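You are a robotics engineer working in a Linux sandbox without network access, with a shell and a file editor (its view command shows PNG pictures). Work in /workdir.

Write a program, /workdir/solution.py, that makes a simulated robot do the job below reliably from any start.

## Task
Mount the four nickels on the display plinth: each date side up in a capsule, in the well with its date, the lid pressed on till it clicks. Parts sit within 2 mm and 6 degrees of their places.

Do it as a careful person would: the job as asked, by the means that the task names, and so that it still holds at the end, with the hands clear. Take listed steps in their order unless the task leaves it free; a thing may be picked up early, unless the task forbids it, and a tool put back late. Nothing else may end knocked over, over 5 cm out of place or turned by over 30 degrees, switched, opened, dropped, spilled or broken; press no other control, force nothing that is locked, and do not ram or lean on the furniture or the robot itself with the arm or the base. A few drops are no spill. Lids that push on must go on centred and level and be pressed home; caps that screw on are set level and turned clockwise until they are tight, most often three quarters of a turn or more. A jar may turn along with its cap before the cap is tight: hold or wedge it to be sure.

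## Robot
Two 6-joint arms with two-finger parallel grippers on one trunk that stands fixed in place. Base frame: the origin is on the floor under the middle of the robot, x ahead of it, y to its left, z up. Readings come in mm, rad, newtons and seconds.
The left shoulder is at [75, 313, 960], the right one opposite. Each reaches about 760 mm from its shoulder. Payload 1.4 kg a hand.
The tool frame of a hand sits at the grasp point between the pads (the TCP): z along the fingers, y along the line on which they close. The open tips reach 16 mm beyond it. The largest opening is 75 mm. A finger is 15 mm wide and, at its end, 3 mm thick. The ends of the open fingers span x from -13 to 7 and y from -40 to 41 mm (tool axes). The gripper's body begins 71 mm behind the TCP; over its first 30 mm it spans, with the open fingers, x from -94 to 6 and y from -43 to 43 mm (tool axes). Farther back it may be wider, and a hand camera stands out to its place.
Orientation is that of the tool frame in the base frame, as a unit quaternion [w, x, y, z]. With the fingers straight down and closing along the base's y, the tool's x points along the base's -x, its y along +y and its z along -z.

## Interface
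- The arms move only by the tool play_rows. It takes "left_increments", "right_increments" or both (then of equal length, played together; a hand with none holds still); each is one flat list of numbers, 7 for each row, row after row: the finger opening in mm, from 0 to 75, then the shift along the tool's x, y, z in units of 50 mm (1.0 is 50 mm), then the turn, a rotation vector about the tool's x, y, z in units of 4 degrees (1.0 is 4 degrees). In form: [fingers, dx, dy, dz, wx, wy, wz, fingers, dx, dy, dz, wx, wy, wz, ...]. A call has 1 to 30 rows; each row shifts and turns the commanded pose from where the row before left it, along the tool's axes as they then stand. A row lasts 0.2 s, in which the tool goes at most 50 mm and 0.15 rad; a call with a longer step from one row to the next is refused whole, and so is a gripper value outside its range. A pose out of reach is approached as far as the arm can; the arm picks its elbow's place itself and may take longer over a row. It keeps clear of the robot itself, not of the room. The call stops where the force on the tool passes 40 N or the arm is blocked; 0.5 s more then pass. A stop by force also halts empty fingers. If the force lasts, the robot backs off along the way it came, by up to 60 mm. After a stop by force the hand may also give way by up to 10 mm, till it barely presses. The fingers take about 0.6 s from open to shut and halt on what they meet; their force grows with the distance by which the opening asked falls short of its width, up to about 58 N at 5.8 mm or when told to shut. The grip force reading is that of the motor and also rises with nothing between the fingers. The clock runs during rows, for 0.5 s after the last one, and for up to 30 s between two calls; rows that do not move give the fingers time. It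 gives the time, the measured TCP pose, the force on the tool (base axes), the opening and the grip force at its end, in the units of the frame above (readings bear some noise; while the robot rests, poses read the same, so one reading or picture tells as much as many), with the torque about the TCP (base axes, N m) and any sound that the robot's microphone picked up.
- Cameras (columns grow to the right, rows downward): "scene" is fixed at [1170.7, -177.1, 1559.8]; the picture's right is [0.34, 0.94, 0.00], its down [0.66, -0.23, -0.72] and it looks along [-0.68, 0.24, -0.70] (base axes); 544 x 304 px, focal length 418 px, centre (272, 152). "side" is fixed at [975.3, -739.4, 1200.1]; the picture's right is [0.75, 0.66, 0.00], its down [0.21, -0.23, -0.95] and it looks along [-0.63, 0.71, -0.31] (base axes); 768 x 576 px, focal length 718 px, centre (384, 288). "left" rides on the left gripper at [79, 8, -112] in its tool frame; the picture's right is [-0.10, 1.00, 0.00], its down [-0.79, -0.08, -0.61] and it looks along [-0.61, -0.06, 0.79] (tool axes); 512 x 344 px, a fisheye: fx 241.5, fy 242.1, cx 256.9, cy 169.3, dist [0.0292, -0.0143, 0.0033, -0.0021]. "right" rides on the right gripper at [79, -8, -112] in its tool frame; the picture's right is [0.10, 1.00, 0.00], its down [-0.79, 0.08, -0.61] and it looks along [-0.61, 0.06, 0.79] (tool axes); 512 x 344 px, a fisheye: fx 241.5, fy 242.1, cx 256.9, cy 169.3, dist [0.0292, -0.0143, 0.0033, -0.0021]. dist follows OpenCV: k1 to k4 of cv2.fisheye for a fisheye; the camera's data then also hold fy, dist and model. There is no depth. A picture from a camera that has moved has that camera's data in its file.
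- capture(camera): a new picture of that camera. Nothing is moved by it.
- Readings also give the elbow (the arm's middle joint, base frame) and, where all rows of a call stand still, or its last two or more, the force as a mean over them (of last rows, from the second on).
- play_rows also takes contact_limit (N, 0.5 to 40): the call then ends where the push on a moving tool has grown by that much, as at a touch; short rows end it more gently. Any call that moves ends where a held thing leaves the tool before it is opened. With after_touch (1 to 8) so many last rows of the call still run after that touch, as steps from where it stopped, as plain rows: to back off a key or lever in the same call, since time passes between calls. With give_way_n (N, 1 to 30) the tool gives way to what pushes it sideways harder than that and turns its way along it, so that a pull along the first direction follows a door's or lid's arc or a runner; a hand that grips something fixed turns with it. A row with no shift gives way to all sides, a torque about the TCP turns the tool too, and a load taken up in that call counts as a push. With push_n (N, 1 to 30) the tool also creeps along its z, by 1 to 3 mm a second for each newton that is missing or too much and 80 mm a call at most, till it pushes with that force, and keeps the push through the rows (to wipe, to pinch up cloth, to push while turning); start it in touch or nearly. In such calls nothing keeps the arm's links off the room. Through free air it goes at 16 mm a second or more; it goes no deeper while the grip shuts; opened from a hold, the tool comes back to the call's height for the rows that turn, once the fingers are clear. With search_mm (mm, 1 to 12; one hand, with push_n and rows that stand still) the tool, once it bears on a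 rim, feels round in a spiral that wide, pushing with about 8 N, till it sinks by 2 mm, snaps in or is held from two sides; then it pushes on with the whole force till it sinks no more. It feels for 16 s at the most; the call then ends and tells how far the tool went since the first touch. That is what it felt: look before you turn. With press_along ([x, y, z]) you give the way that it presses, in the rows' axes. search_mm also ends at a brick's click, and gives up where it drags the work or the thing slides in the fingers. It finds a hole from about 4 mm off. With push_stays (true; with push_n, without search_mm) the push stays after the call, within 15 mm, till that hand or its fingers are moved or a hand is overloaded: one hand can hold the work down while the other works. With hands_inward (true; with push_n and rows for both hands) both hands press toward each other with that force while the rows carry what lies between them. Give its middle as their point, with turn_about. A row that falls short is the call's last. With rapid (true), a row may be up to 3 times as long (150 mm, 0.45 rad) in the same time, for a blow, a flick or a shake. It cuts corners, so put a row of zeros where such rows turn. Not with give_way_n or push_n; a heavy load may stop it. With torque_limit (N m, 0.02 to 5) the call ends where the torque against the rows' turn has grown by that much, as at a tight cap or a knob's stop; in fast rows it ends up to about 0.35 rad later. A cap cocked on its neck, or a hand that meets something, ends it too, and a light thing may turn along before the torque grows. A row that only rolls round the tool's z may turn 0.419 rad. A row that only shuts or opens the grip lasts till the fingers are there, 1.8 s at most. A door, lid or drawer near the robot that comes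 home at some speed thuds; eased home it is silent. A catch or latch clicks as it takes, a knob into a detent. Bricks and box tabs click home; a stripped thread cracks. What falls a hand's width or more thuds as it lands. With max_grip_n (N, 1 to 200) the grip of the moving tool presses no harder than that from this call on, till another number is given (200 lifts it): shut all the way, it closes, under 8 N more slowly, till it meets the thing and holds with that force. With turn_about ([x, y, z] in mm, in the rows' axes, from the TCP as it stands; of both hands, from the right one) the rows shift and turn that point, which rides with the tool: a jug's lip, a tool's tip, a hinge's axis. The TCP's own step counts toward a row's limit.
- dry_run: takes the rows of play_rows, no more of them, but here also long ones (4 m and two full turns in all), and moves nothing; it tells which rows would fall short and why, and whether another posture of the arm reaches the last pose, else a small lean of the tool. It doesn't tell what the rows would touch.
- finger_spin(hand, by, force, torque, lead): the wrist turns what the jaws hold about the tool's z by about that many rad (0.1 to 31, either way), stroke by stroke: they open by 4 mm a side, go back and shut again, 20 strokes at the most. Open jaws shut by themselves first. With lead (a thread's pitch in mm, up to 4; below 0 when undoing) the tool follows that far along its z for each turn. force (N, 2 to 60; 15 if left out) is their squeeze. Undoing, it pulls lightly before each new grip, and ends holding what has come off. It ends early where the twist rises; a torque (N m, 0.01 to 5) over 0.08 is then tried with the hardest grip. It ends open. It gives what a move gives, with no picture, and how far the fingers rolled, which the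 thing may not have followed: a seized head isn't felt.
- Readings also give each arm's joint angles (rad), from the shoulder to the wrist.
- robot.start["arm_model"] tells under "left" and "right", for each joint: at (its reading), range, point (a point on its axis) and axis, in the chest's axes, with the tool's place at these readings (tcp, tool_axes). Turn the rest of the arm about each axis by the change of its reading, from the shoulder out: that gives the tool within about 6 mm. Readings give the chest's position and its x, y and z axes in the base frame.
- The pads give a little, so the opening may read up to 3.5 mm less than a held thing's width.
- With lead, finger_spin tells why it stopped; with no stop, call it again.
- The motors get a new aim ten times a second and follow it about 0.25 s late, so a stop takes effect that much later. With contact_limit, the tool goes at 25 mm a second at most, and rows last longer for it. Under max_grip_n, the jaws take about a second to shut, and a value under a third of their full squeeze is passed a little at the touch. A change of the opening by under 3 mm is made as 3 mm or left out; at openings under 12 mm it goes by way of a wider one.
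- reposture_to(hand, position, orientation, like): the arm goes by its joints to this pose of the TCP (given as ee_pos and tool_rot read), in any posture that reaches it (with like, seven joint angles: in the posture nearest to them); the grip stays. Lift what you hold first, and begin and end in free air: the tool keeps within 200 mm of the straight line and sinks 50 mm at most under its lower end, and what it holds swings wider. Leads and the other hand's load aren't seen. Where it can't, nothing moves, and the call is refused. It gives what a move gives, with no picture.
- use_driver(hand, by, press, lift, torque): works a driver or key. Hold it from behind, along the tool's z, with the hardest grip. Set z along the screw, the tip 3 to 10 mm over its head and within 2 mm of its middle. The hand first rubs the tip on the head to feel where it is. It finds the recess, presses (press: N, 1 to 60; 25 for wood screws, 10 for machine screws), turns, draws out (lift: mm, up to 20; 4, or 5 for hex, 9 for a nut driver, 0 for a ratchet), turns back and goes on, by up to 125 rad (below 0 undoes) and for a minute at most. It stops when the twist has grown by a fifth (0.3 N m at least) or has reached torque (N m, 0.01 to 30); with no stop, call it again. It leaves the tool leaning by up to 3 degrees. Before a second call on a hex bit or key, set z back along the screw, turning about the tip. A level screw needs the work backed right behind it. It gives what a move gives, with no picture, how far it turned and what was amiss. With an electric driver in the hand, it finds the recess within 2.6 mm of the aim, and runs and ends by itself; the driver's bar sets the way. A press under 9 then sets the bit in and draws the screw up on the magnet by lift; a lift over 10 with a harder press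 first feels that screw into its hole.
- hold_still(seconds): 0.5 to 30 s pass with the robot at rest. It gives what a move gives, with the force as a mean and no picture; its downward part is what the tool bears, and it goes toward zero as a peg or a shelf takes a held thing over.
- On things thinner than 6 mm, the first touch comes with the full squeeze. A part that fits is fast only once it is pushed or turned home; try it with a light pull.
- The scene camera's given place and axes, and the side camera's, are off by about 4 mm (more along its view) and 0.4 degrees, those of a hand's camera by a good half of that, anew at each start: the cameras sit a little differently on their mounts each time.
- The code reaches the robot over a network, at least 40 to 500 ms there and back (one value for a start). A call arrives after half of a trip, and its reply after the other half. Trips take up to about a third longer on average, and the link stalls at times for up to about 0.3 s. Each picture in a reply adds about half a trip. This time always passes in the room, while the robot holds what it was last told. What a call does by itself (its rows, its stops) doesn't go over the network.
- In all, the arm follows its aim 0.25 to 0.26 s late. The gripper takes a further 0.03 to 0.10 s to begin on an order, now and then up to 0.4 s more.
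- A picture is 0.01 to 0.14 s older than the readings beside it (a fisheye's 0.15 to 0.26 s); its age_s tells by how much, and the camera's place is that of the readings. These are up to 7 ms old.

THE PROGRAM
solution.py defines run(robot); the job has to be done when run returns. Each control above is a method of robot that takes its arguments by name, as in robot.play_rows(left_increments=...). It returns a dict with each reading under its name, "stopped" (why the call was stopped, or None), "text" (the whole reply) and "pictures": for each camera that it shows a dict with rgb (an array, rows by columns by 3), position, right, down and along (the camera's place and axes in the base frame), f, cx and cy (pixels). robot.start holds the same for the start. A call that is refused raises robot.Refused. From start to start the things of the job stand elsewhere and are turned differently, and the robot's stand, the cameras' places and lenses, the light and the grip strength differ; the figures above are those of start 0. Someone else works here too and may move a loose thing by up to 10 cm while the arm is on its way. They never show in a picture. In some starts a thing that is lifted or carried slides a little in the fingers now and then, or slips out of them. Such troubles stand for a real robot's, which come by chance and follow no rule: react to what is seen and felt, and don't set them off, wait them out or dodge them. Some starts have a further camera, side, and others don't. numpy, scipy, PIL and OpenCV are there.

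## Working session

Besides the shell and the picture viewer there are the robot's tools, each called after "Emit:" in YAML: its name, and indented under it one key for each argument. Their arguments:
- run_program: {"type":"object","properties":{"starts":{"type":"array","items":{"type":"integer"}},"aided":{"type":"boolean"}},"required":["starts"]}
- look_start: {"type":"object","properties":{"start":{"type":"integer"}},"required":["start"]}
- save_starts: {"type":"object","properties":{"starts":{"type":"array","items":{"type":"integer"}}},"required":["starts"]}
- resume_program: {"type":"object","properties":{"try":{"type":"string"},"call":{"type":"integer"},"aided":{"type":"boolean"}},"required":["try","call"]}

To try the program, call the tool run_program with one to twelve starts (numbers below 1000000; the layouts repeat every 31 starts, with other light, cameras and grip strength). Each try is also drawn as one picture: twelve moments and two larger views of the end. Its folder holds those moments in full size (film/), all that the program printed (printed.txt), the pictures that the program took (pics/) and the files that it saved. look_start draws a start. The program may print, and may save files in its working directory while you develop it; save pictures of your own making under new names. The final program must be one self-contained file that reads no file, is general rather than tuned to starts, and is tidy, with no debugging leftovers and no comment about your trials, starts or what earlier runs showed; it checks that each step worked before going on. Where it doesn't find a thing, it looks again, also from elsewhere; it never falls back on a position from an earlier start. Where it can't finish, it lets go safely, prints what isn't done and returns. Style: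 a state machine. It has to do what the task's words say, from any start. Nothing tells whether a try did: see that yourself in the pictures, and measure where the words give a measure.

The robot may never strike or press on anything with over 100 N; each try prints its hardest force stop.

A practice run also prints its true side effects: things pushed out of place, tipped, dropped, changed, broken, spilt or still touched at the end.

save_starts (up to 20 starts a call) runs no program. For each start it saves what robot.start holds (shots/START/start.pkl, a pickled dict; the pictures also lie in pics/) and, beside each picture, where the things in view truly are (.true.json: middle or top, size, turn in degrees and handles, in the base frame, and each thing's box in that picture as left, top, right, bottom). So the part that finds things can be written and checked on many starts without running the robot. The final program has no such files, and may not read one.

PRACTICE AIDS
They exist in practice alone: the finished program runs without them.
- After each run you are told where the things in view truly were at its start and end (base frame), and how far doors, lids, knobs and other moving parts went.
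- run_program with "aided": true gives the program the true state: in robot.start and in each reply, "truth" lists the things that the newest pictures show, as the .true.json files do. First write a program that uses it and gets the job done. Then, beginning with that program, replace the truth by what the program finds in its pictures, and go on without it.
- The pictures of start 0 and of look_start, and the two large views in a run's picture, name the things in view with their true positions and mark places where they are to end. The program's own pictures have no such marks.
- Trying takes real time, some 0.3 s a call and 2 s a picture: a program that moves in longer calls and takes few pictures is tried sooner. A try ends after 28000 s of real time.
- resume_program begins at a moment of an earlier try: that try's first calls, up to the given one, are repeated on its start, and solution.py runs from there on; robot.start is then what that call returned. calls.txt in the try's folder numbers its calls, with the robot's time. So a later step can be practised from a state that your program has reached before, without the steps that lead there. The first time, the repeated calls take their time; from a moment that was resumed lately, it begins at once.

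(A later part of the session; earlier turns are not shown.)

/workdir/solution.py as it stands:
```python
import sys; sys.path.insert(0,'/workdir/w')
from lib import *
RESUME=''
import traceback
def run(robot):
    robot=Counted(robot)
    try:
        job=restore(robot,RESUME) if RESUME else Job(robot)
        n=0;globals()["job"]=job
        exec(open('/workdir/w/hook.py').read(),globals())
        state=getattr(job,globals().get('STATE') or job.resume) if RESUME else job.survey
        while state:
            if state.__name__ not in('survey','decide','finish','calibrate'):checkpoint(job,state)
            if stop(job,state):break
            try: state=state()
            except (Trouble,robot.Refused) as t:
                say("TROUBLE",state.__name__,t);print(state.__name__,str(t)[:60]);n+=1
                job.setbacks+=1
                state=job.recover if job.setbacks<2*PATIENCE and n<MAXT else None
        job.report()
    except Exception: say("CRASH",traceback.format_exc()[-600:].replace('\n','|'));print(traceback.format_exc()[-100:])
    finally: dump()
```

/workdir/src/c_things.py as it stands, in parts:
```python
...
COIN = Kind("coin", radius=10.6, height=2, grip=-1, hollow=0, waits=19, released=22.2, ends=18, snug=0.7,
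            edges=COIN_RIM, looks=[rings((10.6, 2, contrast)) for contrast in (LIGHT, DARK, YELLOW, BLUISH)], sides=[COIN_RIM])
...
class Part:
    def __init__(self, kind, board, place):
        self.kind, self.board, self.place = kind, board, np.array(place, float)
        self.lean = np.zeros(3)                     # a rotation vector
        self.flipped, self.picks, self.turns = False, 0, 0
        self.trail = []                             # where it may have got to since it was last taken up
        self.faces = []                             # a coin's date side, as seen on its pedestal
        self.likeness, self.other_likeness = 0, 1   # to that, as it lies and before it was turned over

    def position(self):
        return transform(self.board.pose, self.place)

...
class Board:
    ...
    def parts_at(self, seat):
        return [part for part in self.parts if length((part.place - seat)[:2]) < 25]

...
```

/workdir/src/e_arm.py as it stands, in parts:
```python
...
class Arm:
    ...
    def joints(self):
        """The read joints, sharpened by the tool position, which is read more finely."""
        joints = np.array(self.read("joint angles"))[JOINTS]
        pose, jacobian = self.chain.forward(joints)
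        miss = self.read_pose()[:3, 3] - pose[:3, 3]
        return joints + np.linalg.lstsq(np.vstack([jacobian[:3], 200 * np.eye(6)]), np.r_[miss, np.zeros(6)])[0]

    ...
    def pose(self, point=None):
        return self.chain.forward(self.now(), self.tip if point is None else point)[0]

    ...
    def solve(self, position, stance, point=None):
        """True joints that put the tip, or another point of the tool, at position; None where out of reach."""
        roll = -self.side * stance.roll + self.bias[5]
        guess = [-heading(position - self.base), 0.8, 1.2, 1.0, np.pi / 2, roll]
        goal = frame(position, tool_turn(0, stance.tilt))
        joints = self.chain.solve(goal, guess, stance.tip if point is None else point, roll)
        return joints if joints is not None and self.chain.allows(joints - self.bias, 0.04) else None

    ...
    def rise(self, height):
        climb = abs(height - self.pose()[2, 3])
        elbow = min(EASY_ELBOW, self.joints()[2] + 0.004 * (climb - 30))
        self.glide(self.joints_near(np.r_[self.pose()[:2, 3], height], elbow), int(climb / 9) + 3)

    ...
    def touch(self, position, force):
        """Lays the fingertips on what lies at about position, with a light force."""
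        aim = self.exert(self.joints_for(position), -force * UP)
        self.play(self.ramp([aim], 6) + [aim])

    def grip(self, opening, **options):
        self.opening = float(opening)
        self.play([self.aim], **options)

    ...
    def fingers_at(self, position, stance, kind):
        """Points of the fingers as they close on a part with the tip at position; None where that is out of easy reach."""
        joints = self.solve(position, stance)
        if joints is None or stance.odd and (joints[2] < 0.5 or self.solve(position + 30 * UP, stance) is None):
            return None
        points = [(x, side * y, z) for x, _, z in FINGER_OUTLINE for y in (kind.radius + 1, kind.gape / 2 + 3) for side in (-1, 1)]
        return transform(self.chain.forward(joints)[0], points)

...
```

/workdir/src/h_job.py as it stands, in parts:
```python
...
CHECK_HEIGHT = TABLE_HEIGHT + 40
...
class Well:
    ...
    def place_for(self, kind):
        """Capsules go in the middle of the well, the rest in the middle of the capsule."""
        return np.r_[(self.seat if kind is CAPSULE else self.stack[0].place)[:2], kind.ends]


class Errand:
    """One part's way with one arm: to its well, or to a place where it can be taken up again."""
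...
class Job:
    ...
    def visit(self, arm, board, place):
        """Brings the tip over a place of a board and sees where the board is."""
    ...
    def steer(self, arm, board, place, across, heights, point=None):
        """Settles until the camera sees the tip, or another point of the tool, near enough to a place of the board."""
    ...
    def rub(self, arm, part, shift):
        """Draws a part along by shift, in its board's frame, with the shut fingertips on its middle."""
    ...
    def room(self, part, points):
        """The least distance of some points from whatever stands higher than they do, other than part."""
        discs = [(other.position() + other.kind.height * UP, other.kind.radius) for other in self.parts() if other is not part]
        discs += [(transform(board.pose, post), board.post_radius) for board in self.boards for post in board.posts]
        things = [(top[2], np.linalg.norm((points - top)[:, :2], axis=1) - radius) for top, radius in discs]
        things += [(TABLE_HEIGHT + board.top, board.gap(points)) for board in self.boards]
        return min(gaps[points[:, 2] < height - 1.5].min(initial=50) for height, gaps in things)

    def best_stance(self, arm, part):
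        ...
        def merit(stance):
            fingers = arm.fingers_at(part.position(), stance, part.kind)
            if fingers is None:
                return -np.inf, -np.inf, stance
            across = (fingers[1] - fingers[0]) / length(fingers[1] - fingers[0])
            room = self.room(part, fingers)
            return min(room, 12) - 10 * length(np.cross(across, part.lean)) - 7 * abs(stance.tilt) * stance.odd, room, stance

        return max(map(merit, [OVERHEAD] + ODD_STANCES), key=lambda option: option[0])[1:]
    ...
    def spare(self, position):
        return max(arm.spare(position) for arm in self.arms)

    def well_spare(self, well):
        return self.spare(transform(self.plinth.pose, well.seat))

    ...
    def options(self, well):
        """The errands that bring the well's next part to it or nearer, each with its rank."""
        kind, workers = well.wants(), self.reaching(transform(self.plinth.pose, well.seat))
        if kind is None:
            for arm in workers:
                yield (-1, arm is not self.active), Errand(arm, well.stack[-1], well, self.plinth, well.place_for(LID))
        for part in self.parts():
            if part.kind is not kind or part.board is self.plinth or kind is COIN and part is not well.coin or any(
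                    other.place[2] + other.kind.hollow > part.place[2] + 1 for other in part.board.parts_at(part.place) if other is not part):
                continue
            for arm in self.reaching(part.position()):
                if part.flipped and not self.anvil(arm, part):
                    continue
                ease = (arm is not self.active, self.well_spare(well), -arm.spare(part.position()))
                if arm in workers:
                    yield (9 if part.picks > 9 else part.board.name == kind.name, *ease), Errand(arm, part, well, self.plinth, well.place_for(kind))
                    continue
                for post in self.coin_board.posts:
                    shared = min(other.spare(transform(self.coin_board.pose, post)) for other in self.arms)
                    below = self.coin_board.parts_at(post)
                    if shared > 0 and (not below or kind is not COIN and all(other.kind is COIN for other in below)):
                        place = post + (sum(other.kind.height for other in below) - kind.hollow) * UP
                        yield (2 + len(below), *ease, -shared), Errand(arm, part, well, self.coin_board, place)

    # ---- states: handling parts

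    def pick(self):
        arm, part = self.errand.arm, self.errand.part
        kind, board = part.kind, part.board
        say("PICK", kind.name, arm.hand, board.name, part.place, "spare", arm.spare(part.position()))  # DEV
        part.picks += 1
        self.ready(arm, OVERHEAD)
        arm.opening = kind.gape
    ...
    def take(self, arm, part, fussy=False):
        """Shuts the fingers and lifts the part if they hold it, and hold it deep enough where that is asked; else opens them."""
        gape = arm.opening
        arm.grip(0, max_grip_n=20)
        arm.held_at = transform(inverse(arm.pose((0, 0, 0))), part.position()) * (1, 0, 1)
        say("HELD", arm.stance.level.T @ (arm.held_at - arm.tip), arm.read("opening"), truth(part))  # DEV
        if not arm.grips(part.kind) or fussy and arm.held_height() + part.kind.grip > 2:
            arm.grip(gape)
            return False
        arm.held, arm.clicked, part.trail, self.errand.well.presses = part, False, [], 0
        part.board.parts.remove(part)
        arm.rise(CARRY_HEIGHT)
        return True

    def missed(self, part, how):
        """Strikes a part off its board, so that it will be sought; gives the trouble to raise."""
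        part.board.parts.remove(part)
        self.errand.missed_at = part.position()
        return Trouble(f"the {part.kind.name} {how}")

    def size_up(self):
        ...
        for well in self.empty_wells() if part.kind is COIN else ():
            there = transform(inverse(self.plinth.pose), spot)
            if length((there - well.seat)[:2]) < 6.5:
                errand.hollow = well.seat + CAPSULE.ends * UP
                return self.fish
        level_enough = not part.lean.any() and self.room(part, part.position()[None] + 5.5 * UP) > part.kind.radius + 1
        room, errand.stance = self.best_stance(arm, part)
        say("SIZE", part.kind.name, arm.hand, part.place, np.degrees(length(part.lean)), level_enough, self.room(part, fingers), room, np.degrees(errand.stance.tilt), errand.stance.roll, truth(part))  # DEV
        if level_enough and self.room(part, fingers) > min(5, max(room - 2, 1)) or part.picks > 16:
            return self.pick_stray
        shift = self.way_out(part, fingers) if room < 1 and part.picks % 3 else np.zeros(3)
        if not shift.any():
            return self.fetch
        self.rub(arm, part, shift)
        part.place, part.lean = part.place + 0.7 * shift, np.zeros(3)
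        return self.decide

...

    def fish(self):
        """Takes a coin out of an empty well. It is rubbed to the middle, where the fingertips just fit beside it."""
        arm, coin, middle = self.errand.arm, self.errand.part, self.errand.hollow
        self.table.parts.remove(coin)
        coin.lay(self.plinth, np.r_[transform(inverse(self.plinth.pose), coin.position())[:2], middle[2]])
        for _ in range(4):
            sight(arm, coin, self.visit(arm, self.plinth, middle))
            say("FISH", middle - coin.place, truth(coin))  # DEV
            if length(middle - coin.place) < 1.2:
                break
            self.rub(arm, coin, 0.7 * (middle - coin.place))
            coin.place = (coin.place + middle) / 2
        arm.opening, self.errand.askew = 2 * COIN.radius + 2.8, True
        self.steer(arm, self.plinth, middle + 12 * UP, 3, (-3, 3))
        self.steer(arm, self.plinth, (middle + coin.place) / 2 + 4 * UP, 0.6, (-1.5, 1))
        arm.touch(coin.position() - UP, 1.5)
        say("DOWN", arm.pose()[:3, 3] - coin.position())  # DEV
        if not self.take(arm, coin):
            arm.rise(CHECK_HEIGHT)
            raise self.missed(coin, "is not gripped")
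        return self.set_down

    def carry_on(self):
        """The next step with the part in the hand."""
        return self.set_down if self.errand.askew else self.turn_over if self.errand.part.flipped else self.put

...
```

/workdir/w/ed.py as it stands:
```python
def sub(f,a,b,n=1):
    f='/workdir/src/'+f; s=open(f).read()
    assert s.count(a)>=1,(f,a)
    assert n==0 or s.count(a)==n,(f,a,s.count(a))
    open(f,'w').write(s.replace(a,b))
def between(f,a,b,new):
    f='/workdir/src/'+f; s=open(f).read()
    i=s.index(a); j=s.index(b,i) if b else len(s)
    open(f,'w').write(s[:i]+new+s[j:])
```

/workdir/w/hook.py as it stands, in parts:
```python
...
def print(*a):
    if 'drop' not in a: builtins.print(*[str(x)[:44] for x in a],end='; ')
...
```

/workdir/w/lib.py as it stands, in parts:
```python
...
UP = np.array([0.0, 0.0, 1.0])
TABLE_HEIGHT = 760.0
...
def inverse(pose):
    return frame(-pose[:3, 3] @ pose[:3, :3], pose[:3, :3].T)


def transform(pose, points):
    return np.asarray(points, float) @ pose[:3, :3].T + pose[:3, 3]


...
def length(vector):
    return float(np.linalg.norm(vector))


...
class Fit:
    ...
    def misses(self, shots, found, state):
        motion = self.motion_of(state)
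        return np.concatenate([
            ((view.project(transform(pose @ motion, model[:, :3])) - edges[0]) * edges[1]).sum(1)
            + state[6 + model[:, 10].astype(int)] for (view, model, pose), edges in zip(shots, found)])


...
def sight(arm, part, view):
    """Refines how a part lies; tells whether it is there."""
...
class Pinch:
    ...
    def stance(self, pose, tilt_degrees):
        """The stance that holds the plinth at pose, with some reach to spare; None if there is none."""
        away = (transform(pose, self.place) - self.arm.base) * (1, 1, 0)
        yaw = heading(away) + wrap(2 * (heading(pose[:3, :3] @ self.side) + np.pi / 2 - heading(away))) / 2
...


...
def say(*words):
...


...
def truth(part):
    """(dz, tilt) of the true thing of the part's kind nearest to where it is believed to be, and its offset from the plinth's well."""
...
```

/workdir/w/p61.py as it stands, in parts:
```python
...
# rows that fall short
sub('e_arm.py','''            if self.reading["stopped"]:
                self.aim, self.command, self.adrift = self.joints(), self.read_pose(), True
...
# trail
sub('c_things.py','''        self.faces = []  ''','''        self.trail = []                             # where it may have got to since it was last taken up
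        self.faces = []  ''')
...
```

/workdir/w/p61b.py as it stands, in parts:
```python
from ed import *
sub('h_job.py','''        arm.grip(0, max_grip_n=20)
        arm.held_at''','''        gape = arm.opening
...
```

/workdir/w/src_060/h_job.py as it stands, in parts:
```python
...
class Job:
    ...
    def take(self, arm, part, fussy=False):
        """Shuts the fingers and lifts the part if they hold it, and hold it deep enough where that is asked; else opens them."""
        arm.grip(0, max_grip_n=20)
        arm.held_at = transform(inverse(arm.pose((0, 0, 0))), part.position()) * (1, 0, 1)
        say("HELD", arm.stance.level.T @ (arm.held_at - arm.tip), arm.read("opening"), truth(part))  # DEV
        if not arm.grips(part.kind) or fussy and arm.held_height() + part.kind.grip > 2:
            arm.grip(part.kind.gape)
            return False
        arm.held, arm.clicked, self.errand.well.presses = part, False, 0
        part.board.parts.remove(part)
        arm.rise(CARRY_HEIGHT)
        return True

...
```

```bash
cd /workdir/w; cat > p62.py <<'E'
from ed import *
between('h_job.py','    def fish(self):','    def carry_on(self):','''    def fish(self):
        """Takes a coin out of an empty well. It is rubbed to the middle, where the fingertips just fit beside it."""
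        arm, part, middle = self.errand.arm, self.errand.part, self.errand.hollow
        coin = Part(COIN, self.plinth, np.r_[transform(inverse(self.plinth.pose), part.position())[:2], middle[2]])
        for _ in range(4):
            sight(arm, coin, self.visit(arm, self.plinth, middle))
            say("FISH", middle - coin.place, truth(coin))  # DEV
            if length(middle - coin.place) < 1.2:
                break
            self.rub(arm, coin, 0.9 * (middle - coin.place))
            coin.place = (coin.place + middle) / 2
        arm.opening, self.errand.askew = 2 * COIN.radius + 2.8, True
        self.steer(arm, self.plinth, middle + 12 * UP, 3, (-3, 3))
        self.steer(arm, self.plinth, (middle + coin.place) / 2 + 4 * UP, 0.6, (-1.5, 1))
        arm.touch(coin.position() - UP, 1.5)
        say("DOWN", arm.pose()[:3, 3] - coin.position())  # DEV
        part.place = coin.position() - TABLE_HEIGHT * UP
        if not self.take(arm, part):
            arm.rise(CHECK_HEIGHT)
            raise self.missed(part, "is not gripped")
        return self.set_down

''')
sub('e_arm.py','''        if joints is None or stance.odd and (joints[2] < 0.5 or self.solve(position + 30 * UP, stance) is None):
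''','''        beyond = position + (position - self.base) * (0.025, 0.025, 0) + 30 * UP
        if joints is None or stance.odd and (joints[2] < 0.5 or self.solve(beyond, stance) is None):
''')
sub('c_things.py','''        self.faces = []  ''','''        self.misses = []                            # the closing lines of the grips that have failed since
        self.faces = []  ''')
sub('h_job.py','''> 2:
            arm.grip(gape)
''','''> 2:
            part.misses.append(arm.pose()[:3, 1])
            arm.grip(gape)
''')
sub('h_job.py','''        arm.held, arm.clicked, part.trail, self.errand.well.presses = part, False, [], 0
''','''        arm.held, arm.clicked, self.errand.well.presses = part, False, 0
        part.trail, part.misses = [], []
''')
sub('h_job.py','''            return min(room, 12) - 10 * length(np.cross(across, part.lean)) - 7 * abs(stance.tilt) * stance.odd, room, stance
''','''            awkward = 10 * length(np.cross(across, part.lean)) + 7 * abs(stance.tilt) * stance.odd
            return min(room, 12) - awkward - 4 * sum((across @ miss) ** 4 for miss in part.misses[-3:]), room, stance
''')
sub('h_job.py','''        if level_enough and self.room(part, fingers) > min(5, max(room - 2, 1)) or part.picks > 16:
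''','''        if level_enough and self.room(part, fingers) > min(5, max(room - 2, 1)) and len(part.misses) % 4 < 2 or part.picks > 16:
''')
between('h_job.py','''                ease = (arm is not self.active''','''    # ---- states: handling parts''','''                ease = (arm is not self.active, self.well_spare(well), -arm.spare(part.position()))
                rank = 9 if part.picks > 9 else -4 if part.board is self.table else part.board.name == kind.name
                if arm in workers:
                    yield (rank, *ease), Errand(arm, part, well, self.plinth, well.place_for(kind))
                    continue
                for post in self.coin_board.posts:
                    shared = min(other.spare(transform(self.coin_board.pose, post)) for other in self.arms)
                    below = self.coin_board.parts_at(post)
                    if shared > 0 and (not below or kind is not COIN and all(other.kind is COIN for other in below)):
                        place = post + (sum(other.kind.height for other in below) - kind.hollow) * UP
                        yield (min(rank, 0) + 2 + len(below), *ease, -shared), Errand(arm, part, well, self.coin_board, place)

''')
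E
python p62.py; cd ..; python w/final.py; python w/lint.py solution.py; wc solution.py; sed -n 1,330p solution.py | head -240
```

```text
unknown attrs ['Refused', '__name__', 'as_matrix', 'as_quat', 'as_rotvec', 'at', 'capture', 'lstsq', 'norm', 'pinv', 'play_rows', 'reposture_to', 'svd']
unused ['run']
  2027  12731 106969 solution.py
"""Mount four nickels on the display plinth: capsule, coin and lid for each dated well."""
import copy
import itertools

import cv2
import numpy as np
from scipy import fft, ndimage
from scipy.spatial.transform import Rotation

# ------------------------------------------------------------------ geometry (mm, rad)

UP = np.array([0.0, 0.0, 1.0])
TABLE_HEIGHT = 760.0


def frame(position=(0, 0, 0), turn=(0, 0, 0)):
    """A 4x4 pose from a position and a rotation vector or matrix."""
    pose = np.eye(4)
    pose[:3, :3] = turn if np.ndim(turn) == 2 else Rotation.from_rotvec(turn).as_matrix()
    pose[:3, 3] = position
    return pose


def inverse(pose):
    return frame(-pose[:3, 3] @ pose[:3, :3], pose[:3, :3].T)


def transform(pose, points):
    return np.asarray(points, float) @ pose[:3, :3].T + pose[:3, 3]


def turn_of(pose):
    return Rotation.from_matrix(pose[:3, :3]).as_rotvec()


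def difference(goal, pose):
    """Shift and turn, in the outer frame, that take pose to goal."""
    return np.r_[goal[:3, 3] - pose[:3, 3], turn_of(goal @ inverse(pose))]


def heading(vector):
    return np.arctan2(vector[1], vector[0])


def wrap(angle):
    return (angle + np.pi) % (2 * np.pi) - np.pi


def length(vector):
    return float(np.linalg.norm(vector))


def level(x, y, yaw):
    """A pose on the table."""
    return frame((x, y, TABLE_HEIGHT), yaw * UP)


def flat(pose):
    return np.array([pose[0, 3], pose[1, 3], heading(pose[:, 0])])


# ------------------------------------------------------------------ vision
# An edge model is an array with one row for each point of an outline: place (3), tangent (3, counter-
# clockwise from above), colour weights (3, higher inside; all zero: any step), side (+1: seen only where the outline faces
# the camera, -1: only where it faces away) and group (outlines that share one blur allowance).

GROUPS = 5


def outline(points, tangents, contrast, group, side=0):
    return np.c_[points, tangents, np.tile([*contrast, side, group], (len(points), 1))]


def polyline(corners, contrast, group, spacing=2.5, inset=1.5):
    parts = []
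    for start, end in zip(np.array(corners[:-1], float), np.array(corners[1:], float)):
        span = length(end - start)
        along = np.linspace(inset, span - inset, max(2, int(span / spacing)))
        tangent = (end - start) / span
        parts.append(outline(start + along[:, None] * tangent, np.tile(tangent, (len(along), 1)), contrast, group))
    return np.vstack(parts)


def rectangle(centre, width, depth, contrast, group):
    signs = [(1, 1), (-1, 1), (-1, -1), (1, -1), (1, 1)]
    return polyline([np.add(centre, (a * width / 2, b * depth / 2, 0)) for a, b in signs], contrast, group)


def circle(centre, radius, contrast, group, side=0, count=48):
    angle = np.arange(count) * 2 * np.pi / count
    outward = np.c_[np.cos(angle), np.sin(angle), np.zeros(count)]
    return outline(centre + radius * outward, np.cross(UP, outward), contrast, group, side)


def squashed(model, aspect):
    """A model narrowed along y."""
    model = model * np.r_[1, aspect, 1, 1, aspect, np.ones(6)]
    model[:, 3:6] /= np.linalg.norm(model[:, 3:6], axis=1)[:, None]
    return model


class View:
    """A picture with its lens, its given pose and a mask of the pixels that show nothing of use."""

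    def __init__(self, picture):
        self.lens = picture
        self.pose = frame(picture["position"], Rotation.from_matrix(
            np.array([picture["right"], picture["down"], picture["along"]]).T).as_matrix())
        self.rgb = cv2.GaussianBlur(picture["rgb"].astype(np.float32), (0, 0), 0.7)
        self.hidden = cv2.dilate((cv2.blur(self.rgb.max(2), (5, 5)) < 4).astype(np.uint8), np.ones((9, 9)))

    def project(self, points):
        """Pixels of points given in the camera's frame."""
        lens = self.lens
        if "dist" in lens:
            radius = np.hypot(points[..., 0], points[..., 1]) + 1e-9
            angle = np.minimum(np.arctan2(radius, points[..., 2]), 1.4)
            scale = angle * np.polyval([*lens["dist"][::-1], 1], angle ** 2) / radius
        else:
            scale = 1 / np.maximum(points[..., 2], 1.0)
        focal = np.array([lens["f"], lens.get("fy", lens["f"])])
        return points[..., :2] * scale[..., None] * focal + [lens["cx"] - 0.5, lens["cy"] - 0.5]

    def sample(self, pixels):
        return cv2.remap(self.rgb, pixels.astype(np.float32), None, cv2.INTER_LINEAR, borderMode=cv2.BORDER_REPLICATE)

    def shows(self, pixels):
        rows, columns = self.hidden.shape
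        inside = (pixels > 3).all(-1) & (pixels < [columns - 4, rows - 4]).all(-1)
        index = np.where(inside[..., None], pixels, 0).round().astype(int)
        return inside & (self.hidden[index[..., 1], index[..., 0]] == 0)

    def hide(self, points, margin=3):
        """Masks the hull of points given in the camera's frame."""
        hull = cv2.convexHull(self.project(points).round().astype(np.int32))
        cv2.fillConvexPoly(self.hidden, hull, 1)
        cv2.polylines(self.hidden, [hull], True, 1, max(1, 2 * margin))

    def find_edges(self, model, to_camera, reach):
        """Looks across each model edge, up to reach pixels away, for the step in colour that it makes."""
        place, tangent, contrast = model[:, :3], model[:, 3:6], model[:, 6:9]
        pixels = self.project(transform(to_camera, place))
        along = self.project(transform(to_camera, place + 0.1 * tangent)) - pixels
        outward = along[:, ::-1] * [-1, 1] / (np.linalg.norm(along, axis=1)[:, None] + 1e-9)
        facing = ((inverse(to_camera)[:3, 3] - place) * np.cross(tangent, UP)).sum(1)
        visible = self.shows(pixels) & (facing * model[:, 9] >= 0)
        offsets = np.arange(-reach - 1, reach + 1.01, 0.5)
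        profile = self.sample(pixels[:, None] + offsets[:, None] * outward[:, None])
        step = profile[:, :-2] - profile[:, 2:]
        step = np.where(contrast.any(1)[:, None], (step * contrast[:, None]).sum(2), np.sqrt((step ** 2).mean(2)))
        before, middle, after, offsets = step[:, :-2], step[:, 1:-1], step[:, 2:], offsets[2:-2]
        merit = np.where((middle >= before) & (middle > after), middle, 0) * np.exp(-0.5 * (offsets / reach) ** 2)
        best = np.arange(len(model)), merit.argmax(1)
        bend = np.minimum(before[best] - 2 * middle[best] + after[best], -1e-6)
        offset = offsets[best[1]] + np.clip(0.25 * (before[best] - after[best]) / bend, -0.5, 0.5)
        strength = np.where(visible & (merit[best] > 2.5), np.minimum(middle[best] / 15, 1), 0)
        return pixels + offset[:, None] * outward, outward, strength, visible


class Fit:
    """The rigid motion of a model that lays its edges best on one or more pictures.

    shots holds (view, model, model-to-camera pose); spread is how far the model may be off (three shifts,
    three turns about pivot); reaches are the widths in pixels of the successive edge searches.
    """

    def __init__(self, shots, spread, reaches, pivot=(0, 0, 0)):
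        self.pivot, self.spread = np.array(pivot, float), np.array(spread, float)
        state = np.zeros(6 + GROUPS)
        for reach in reaches:
            found = [view.find_edges(model, pose @ self.motion_of(state), reach) for view, model, pose in shots]
            strength, visible = (np.concatenate([edges[k] for edges in found]) for k in (2, 3))
            prior = 1 / np.r_[self.spread, np.full(GROUPS, 0.4 / reach)] ** 2
            misses = self.misses(shots, found, state)
            slope = np.array([self.misses(shots, found, state + 1e-4 * unit) - misses
                              for unit in np.eye(len(state))]).T / 1e-4
            for _ in range(5):
                weight = strength / (1 + (misses / max(0.35, 0.2 * reach)) ** 2)
                change = -np.linalg.solve(slope.T @ (slope * weight[:, None]) + np.diag(prior),
                                          slope.T @ (weight * misses) + prior * state)
                state, misses = state + change, misses + slope @ change
        self.state, self.motion = state, self.motion_of(state)
        self.agreeing = (np.abs(misses) < 0.7) & (strength > 0)
        self.count = int(self.agreeing.sum())
        self.share = self.count / max(1, visible.sum())

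    def motion_of(self, state):
        return frame(self.pivot + state[:3], state[3:6]) @ frame(-self.pivot)

    def misses(self, shots, found, state):
        motion = self.motion_of(state)
        return np.concatenate([
            ((view.project(transform(pose @ motion, model[:, :3])) - edges[0]) * edges[1]).sum(1)
            + state[6 + model[:, 10].astype(int)] for (view, model, pose), edges in zip(shots, found)])


def slopes(patch, contrast):
    """At every other pixel, the way in which a contrast falls, as a complex number; for any step, the square of that."""
    shade = patch @ contrast.astype(np.float32) if contrast.any() else np.log(patch + 10)
    fall_x, fall_y = np.gradient(-cv2.GaussianBlur(shade, (0, 0), 1.6)[::2, ::2], axis=(0, 1))
    fall = fall_x + 1j * fall_y
    return fall / (np.abs(fall) + 6) if contrast.any() else (fall ** 2).sum(2) / ((np.abs(fall) ** 2).sum(2) + 0.05 ** 2)


def search(view, camera, model, centre, span, yaws, cell, tried=()):
    """The score and the best level pose of a model within span of centre, off the places tried. Missing edges count against."""
    size = fft.next_fast_len(int(2 * (span + np.abs(model[:, :2]).max() + 20) / cell))
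    axis = (np.arange(2 * size) - size) * cell / 2
    x, y = np.meshgrid(axis, axis, indexing="ij")
    layers = []
    for group in np.unique(model[:, 10]):
        edges = model[model[:, 10] == group]
        ground = np.stack([x, y, np.full_like(x, edges[:, 2].mean())], -1) + centre
        pixels = view.project(transform(inverse(camera), ground))
        order, shown = 1 if edges[0, 6:9].any() else 2, view.shows(pixels[::2, ::2])
        layers.append((fft.fft2((slopes(view.sample(pixels), edges[0, 6:9]) * shown).astype(np.complex64)), edges, order))
    layers.append((fft.fft2(shown.astype(np.complex64)), model, 0))
    allowed = np.all([np.hypot(x, y) <= span] + [np.hypot(x + centre[0] - place[0], y + centre[1] - place[1]) > 6 for place in tried], 0)[::2, ::2]
    best = (-np.inf, None)
    for yaw in yaws:
        total = 0
        for spectrum, edges, order in layers:
            place = (edges[:, 0] + 1j * edges[:, 1]) * np.exp(1j * yaw) / cell
            kernel = np.zeros((size, size), np.complex64)
            np.add.at(kernel, (place.real.round().astype(int), place.imag.round().astype(int)),
                      ((edges[:, 4] - 1j * edges[:, 3]) * np.exp(1j * yaw)) ** order if order else -0.2)
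            total = total + spectrum * np.conj(fft.fft2(kernel))
        score = np.where(allowed, fft.ifft2(total).real, -len(model)) / len(model)
        i, j = np.unravel_index(score.argmax(), score.shape)
        if score[i, j] > best[0]:
            best = (float(score[i, j]), frame(np.add(centre, (axis[2 * i], axis[2 * j], 0)), yaw * UP))
    return best


# ------------------------------------------------------------------ the things of the job
# A board's frame lies under its middle on the table, x along its length. A part's place is the middle of its underside.

RED, BLUE, YELLOW, BLUISH = (1, 0, 0), (0, 0, 1), (0.7, 0.7, -1.4), (-1, -0.3, 1.3)
LIGHT, DARK, ANY = (0.33, 0.34, 0.33), (-0.33, -0.34, -0.33), (0, 0, 0)
ROW = [np.array([x, 12.0, 0.0]) for x in (-75, -25, 25, 75)]      # wells, and the coins' pedestals
```

```bash
cd /workdir; cp solution.py w/sol_062.py; rm -rf w/src_062; cp -r src w/src_062; grep -n "DEV\|say(\|trace(\|truth" solution.py; python -c "
import solution,random
r=random.Random(62);print([r.randrange(10000,999999) for _ in range(12)])"
```

```text
[983069, 613207, 191431, 78319, 864356, 259675, 945804, 497327, 334929, 951371, 713424, 383055]
```

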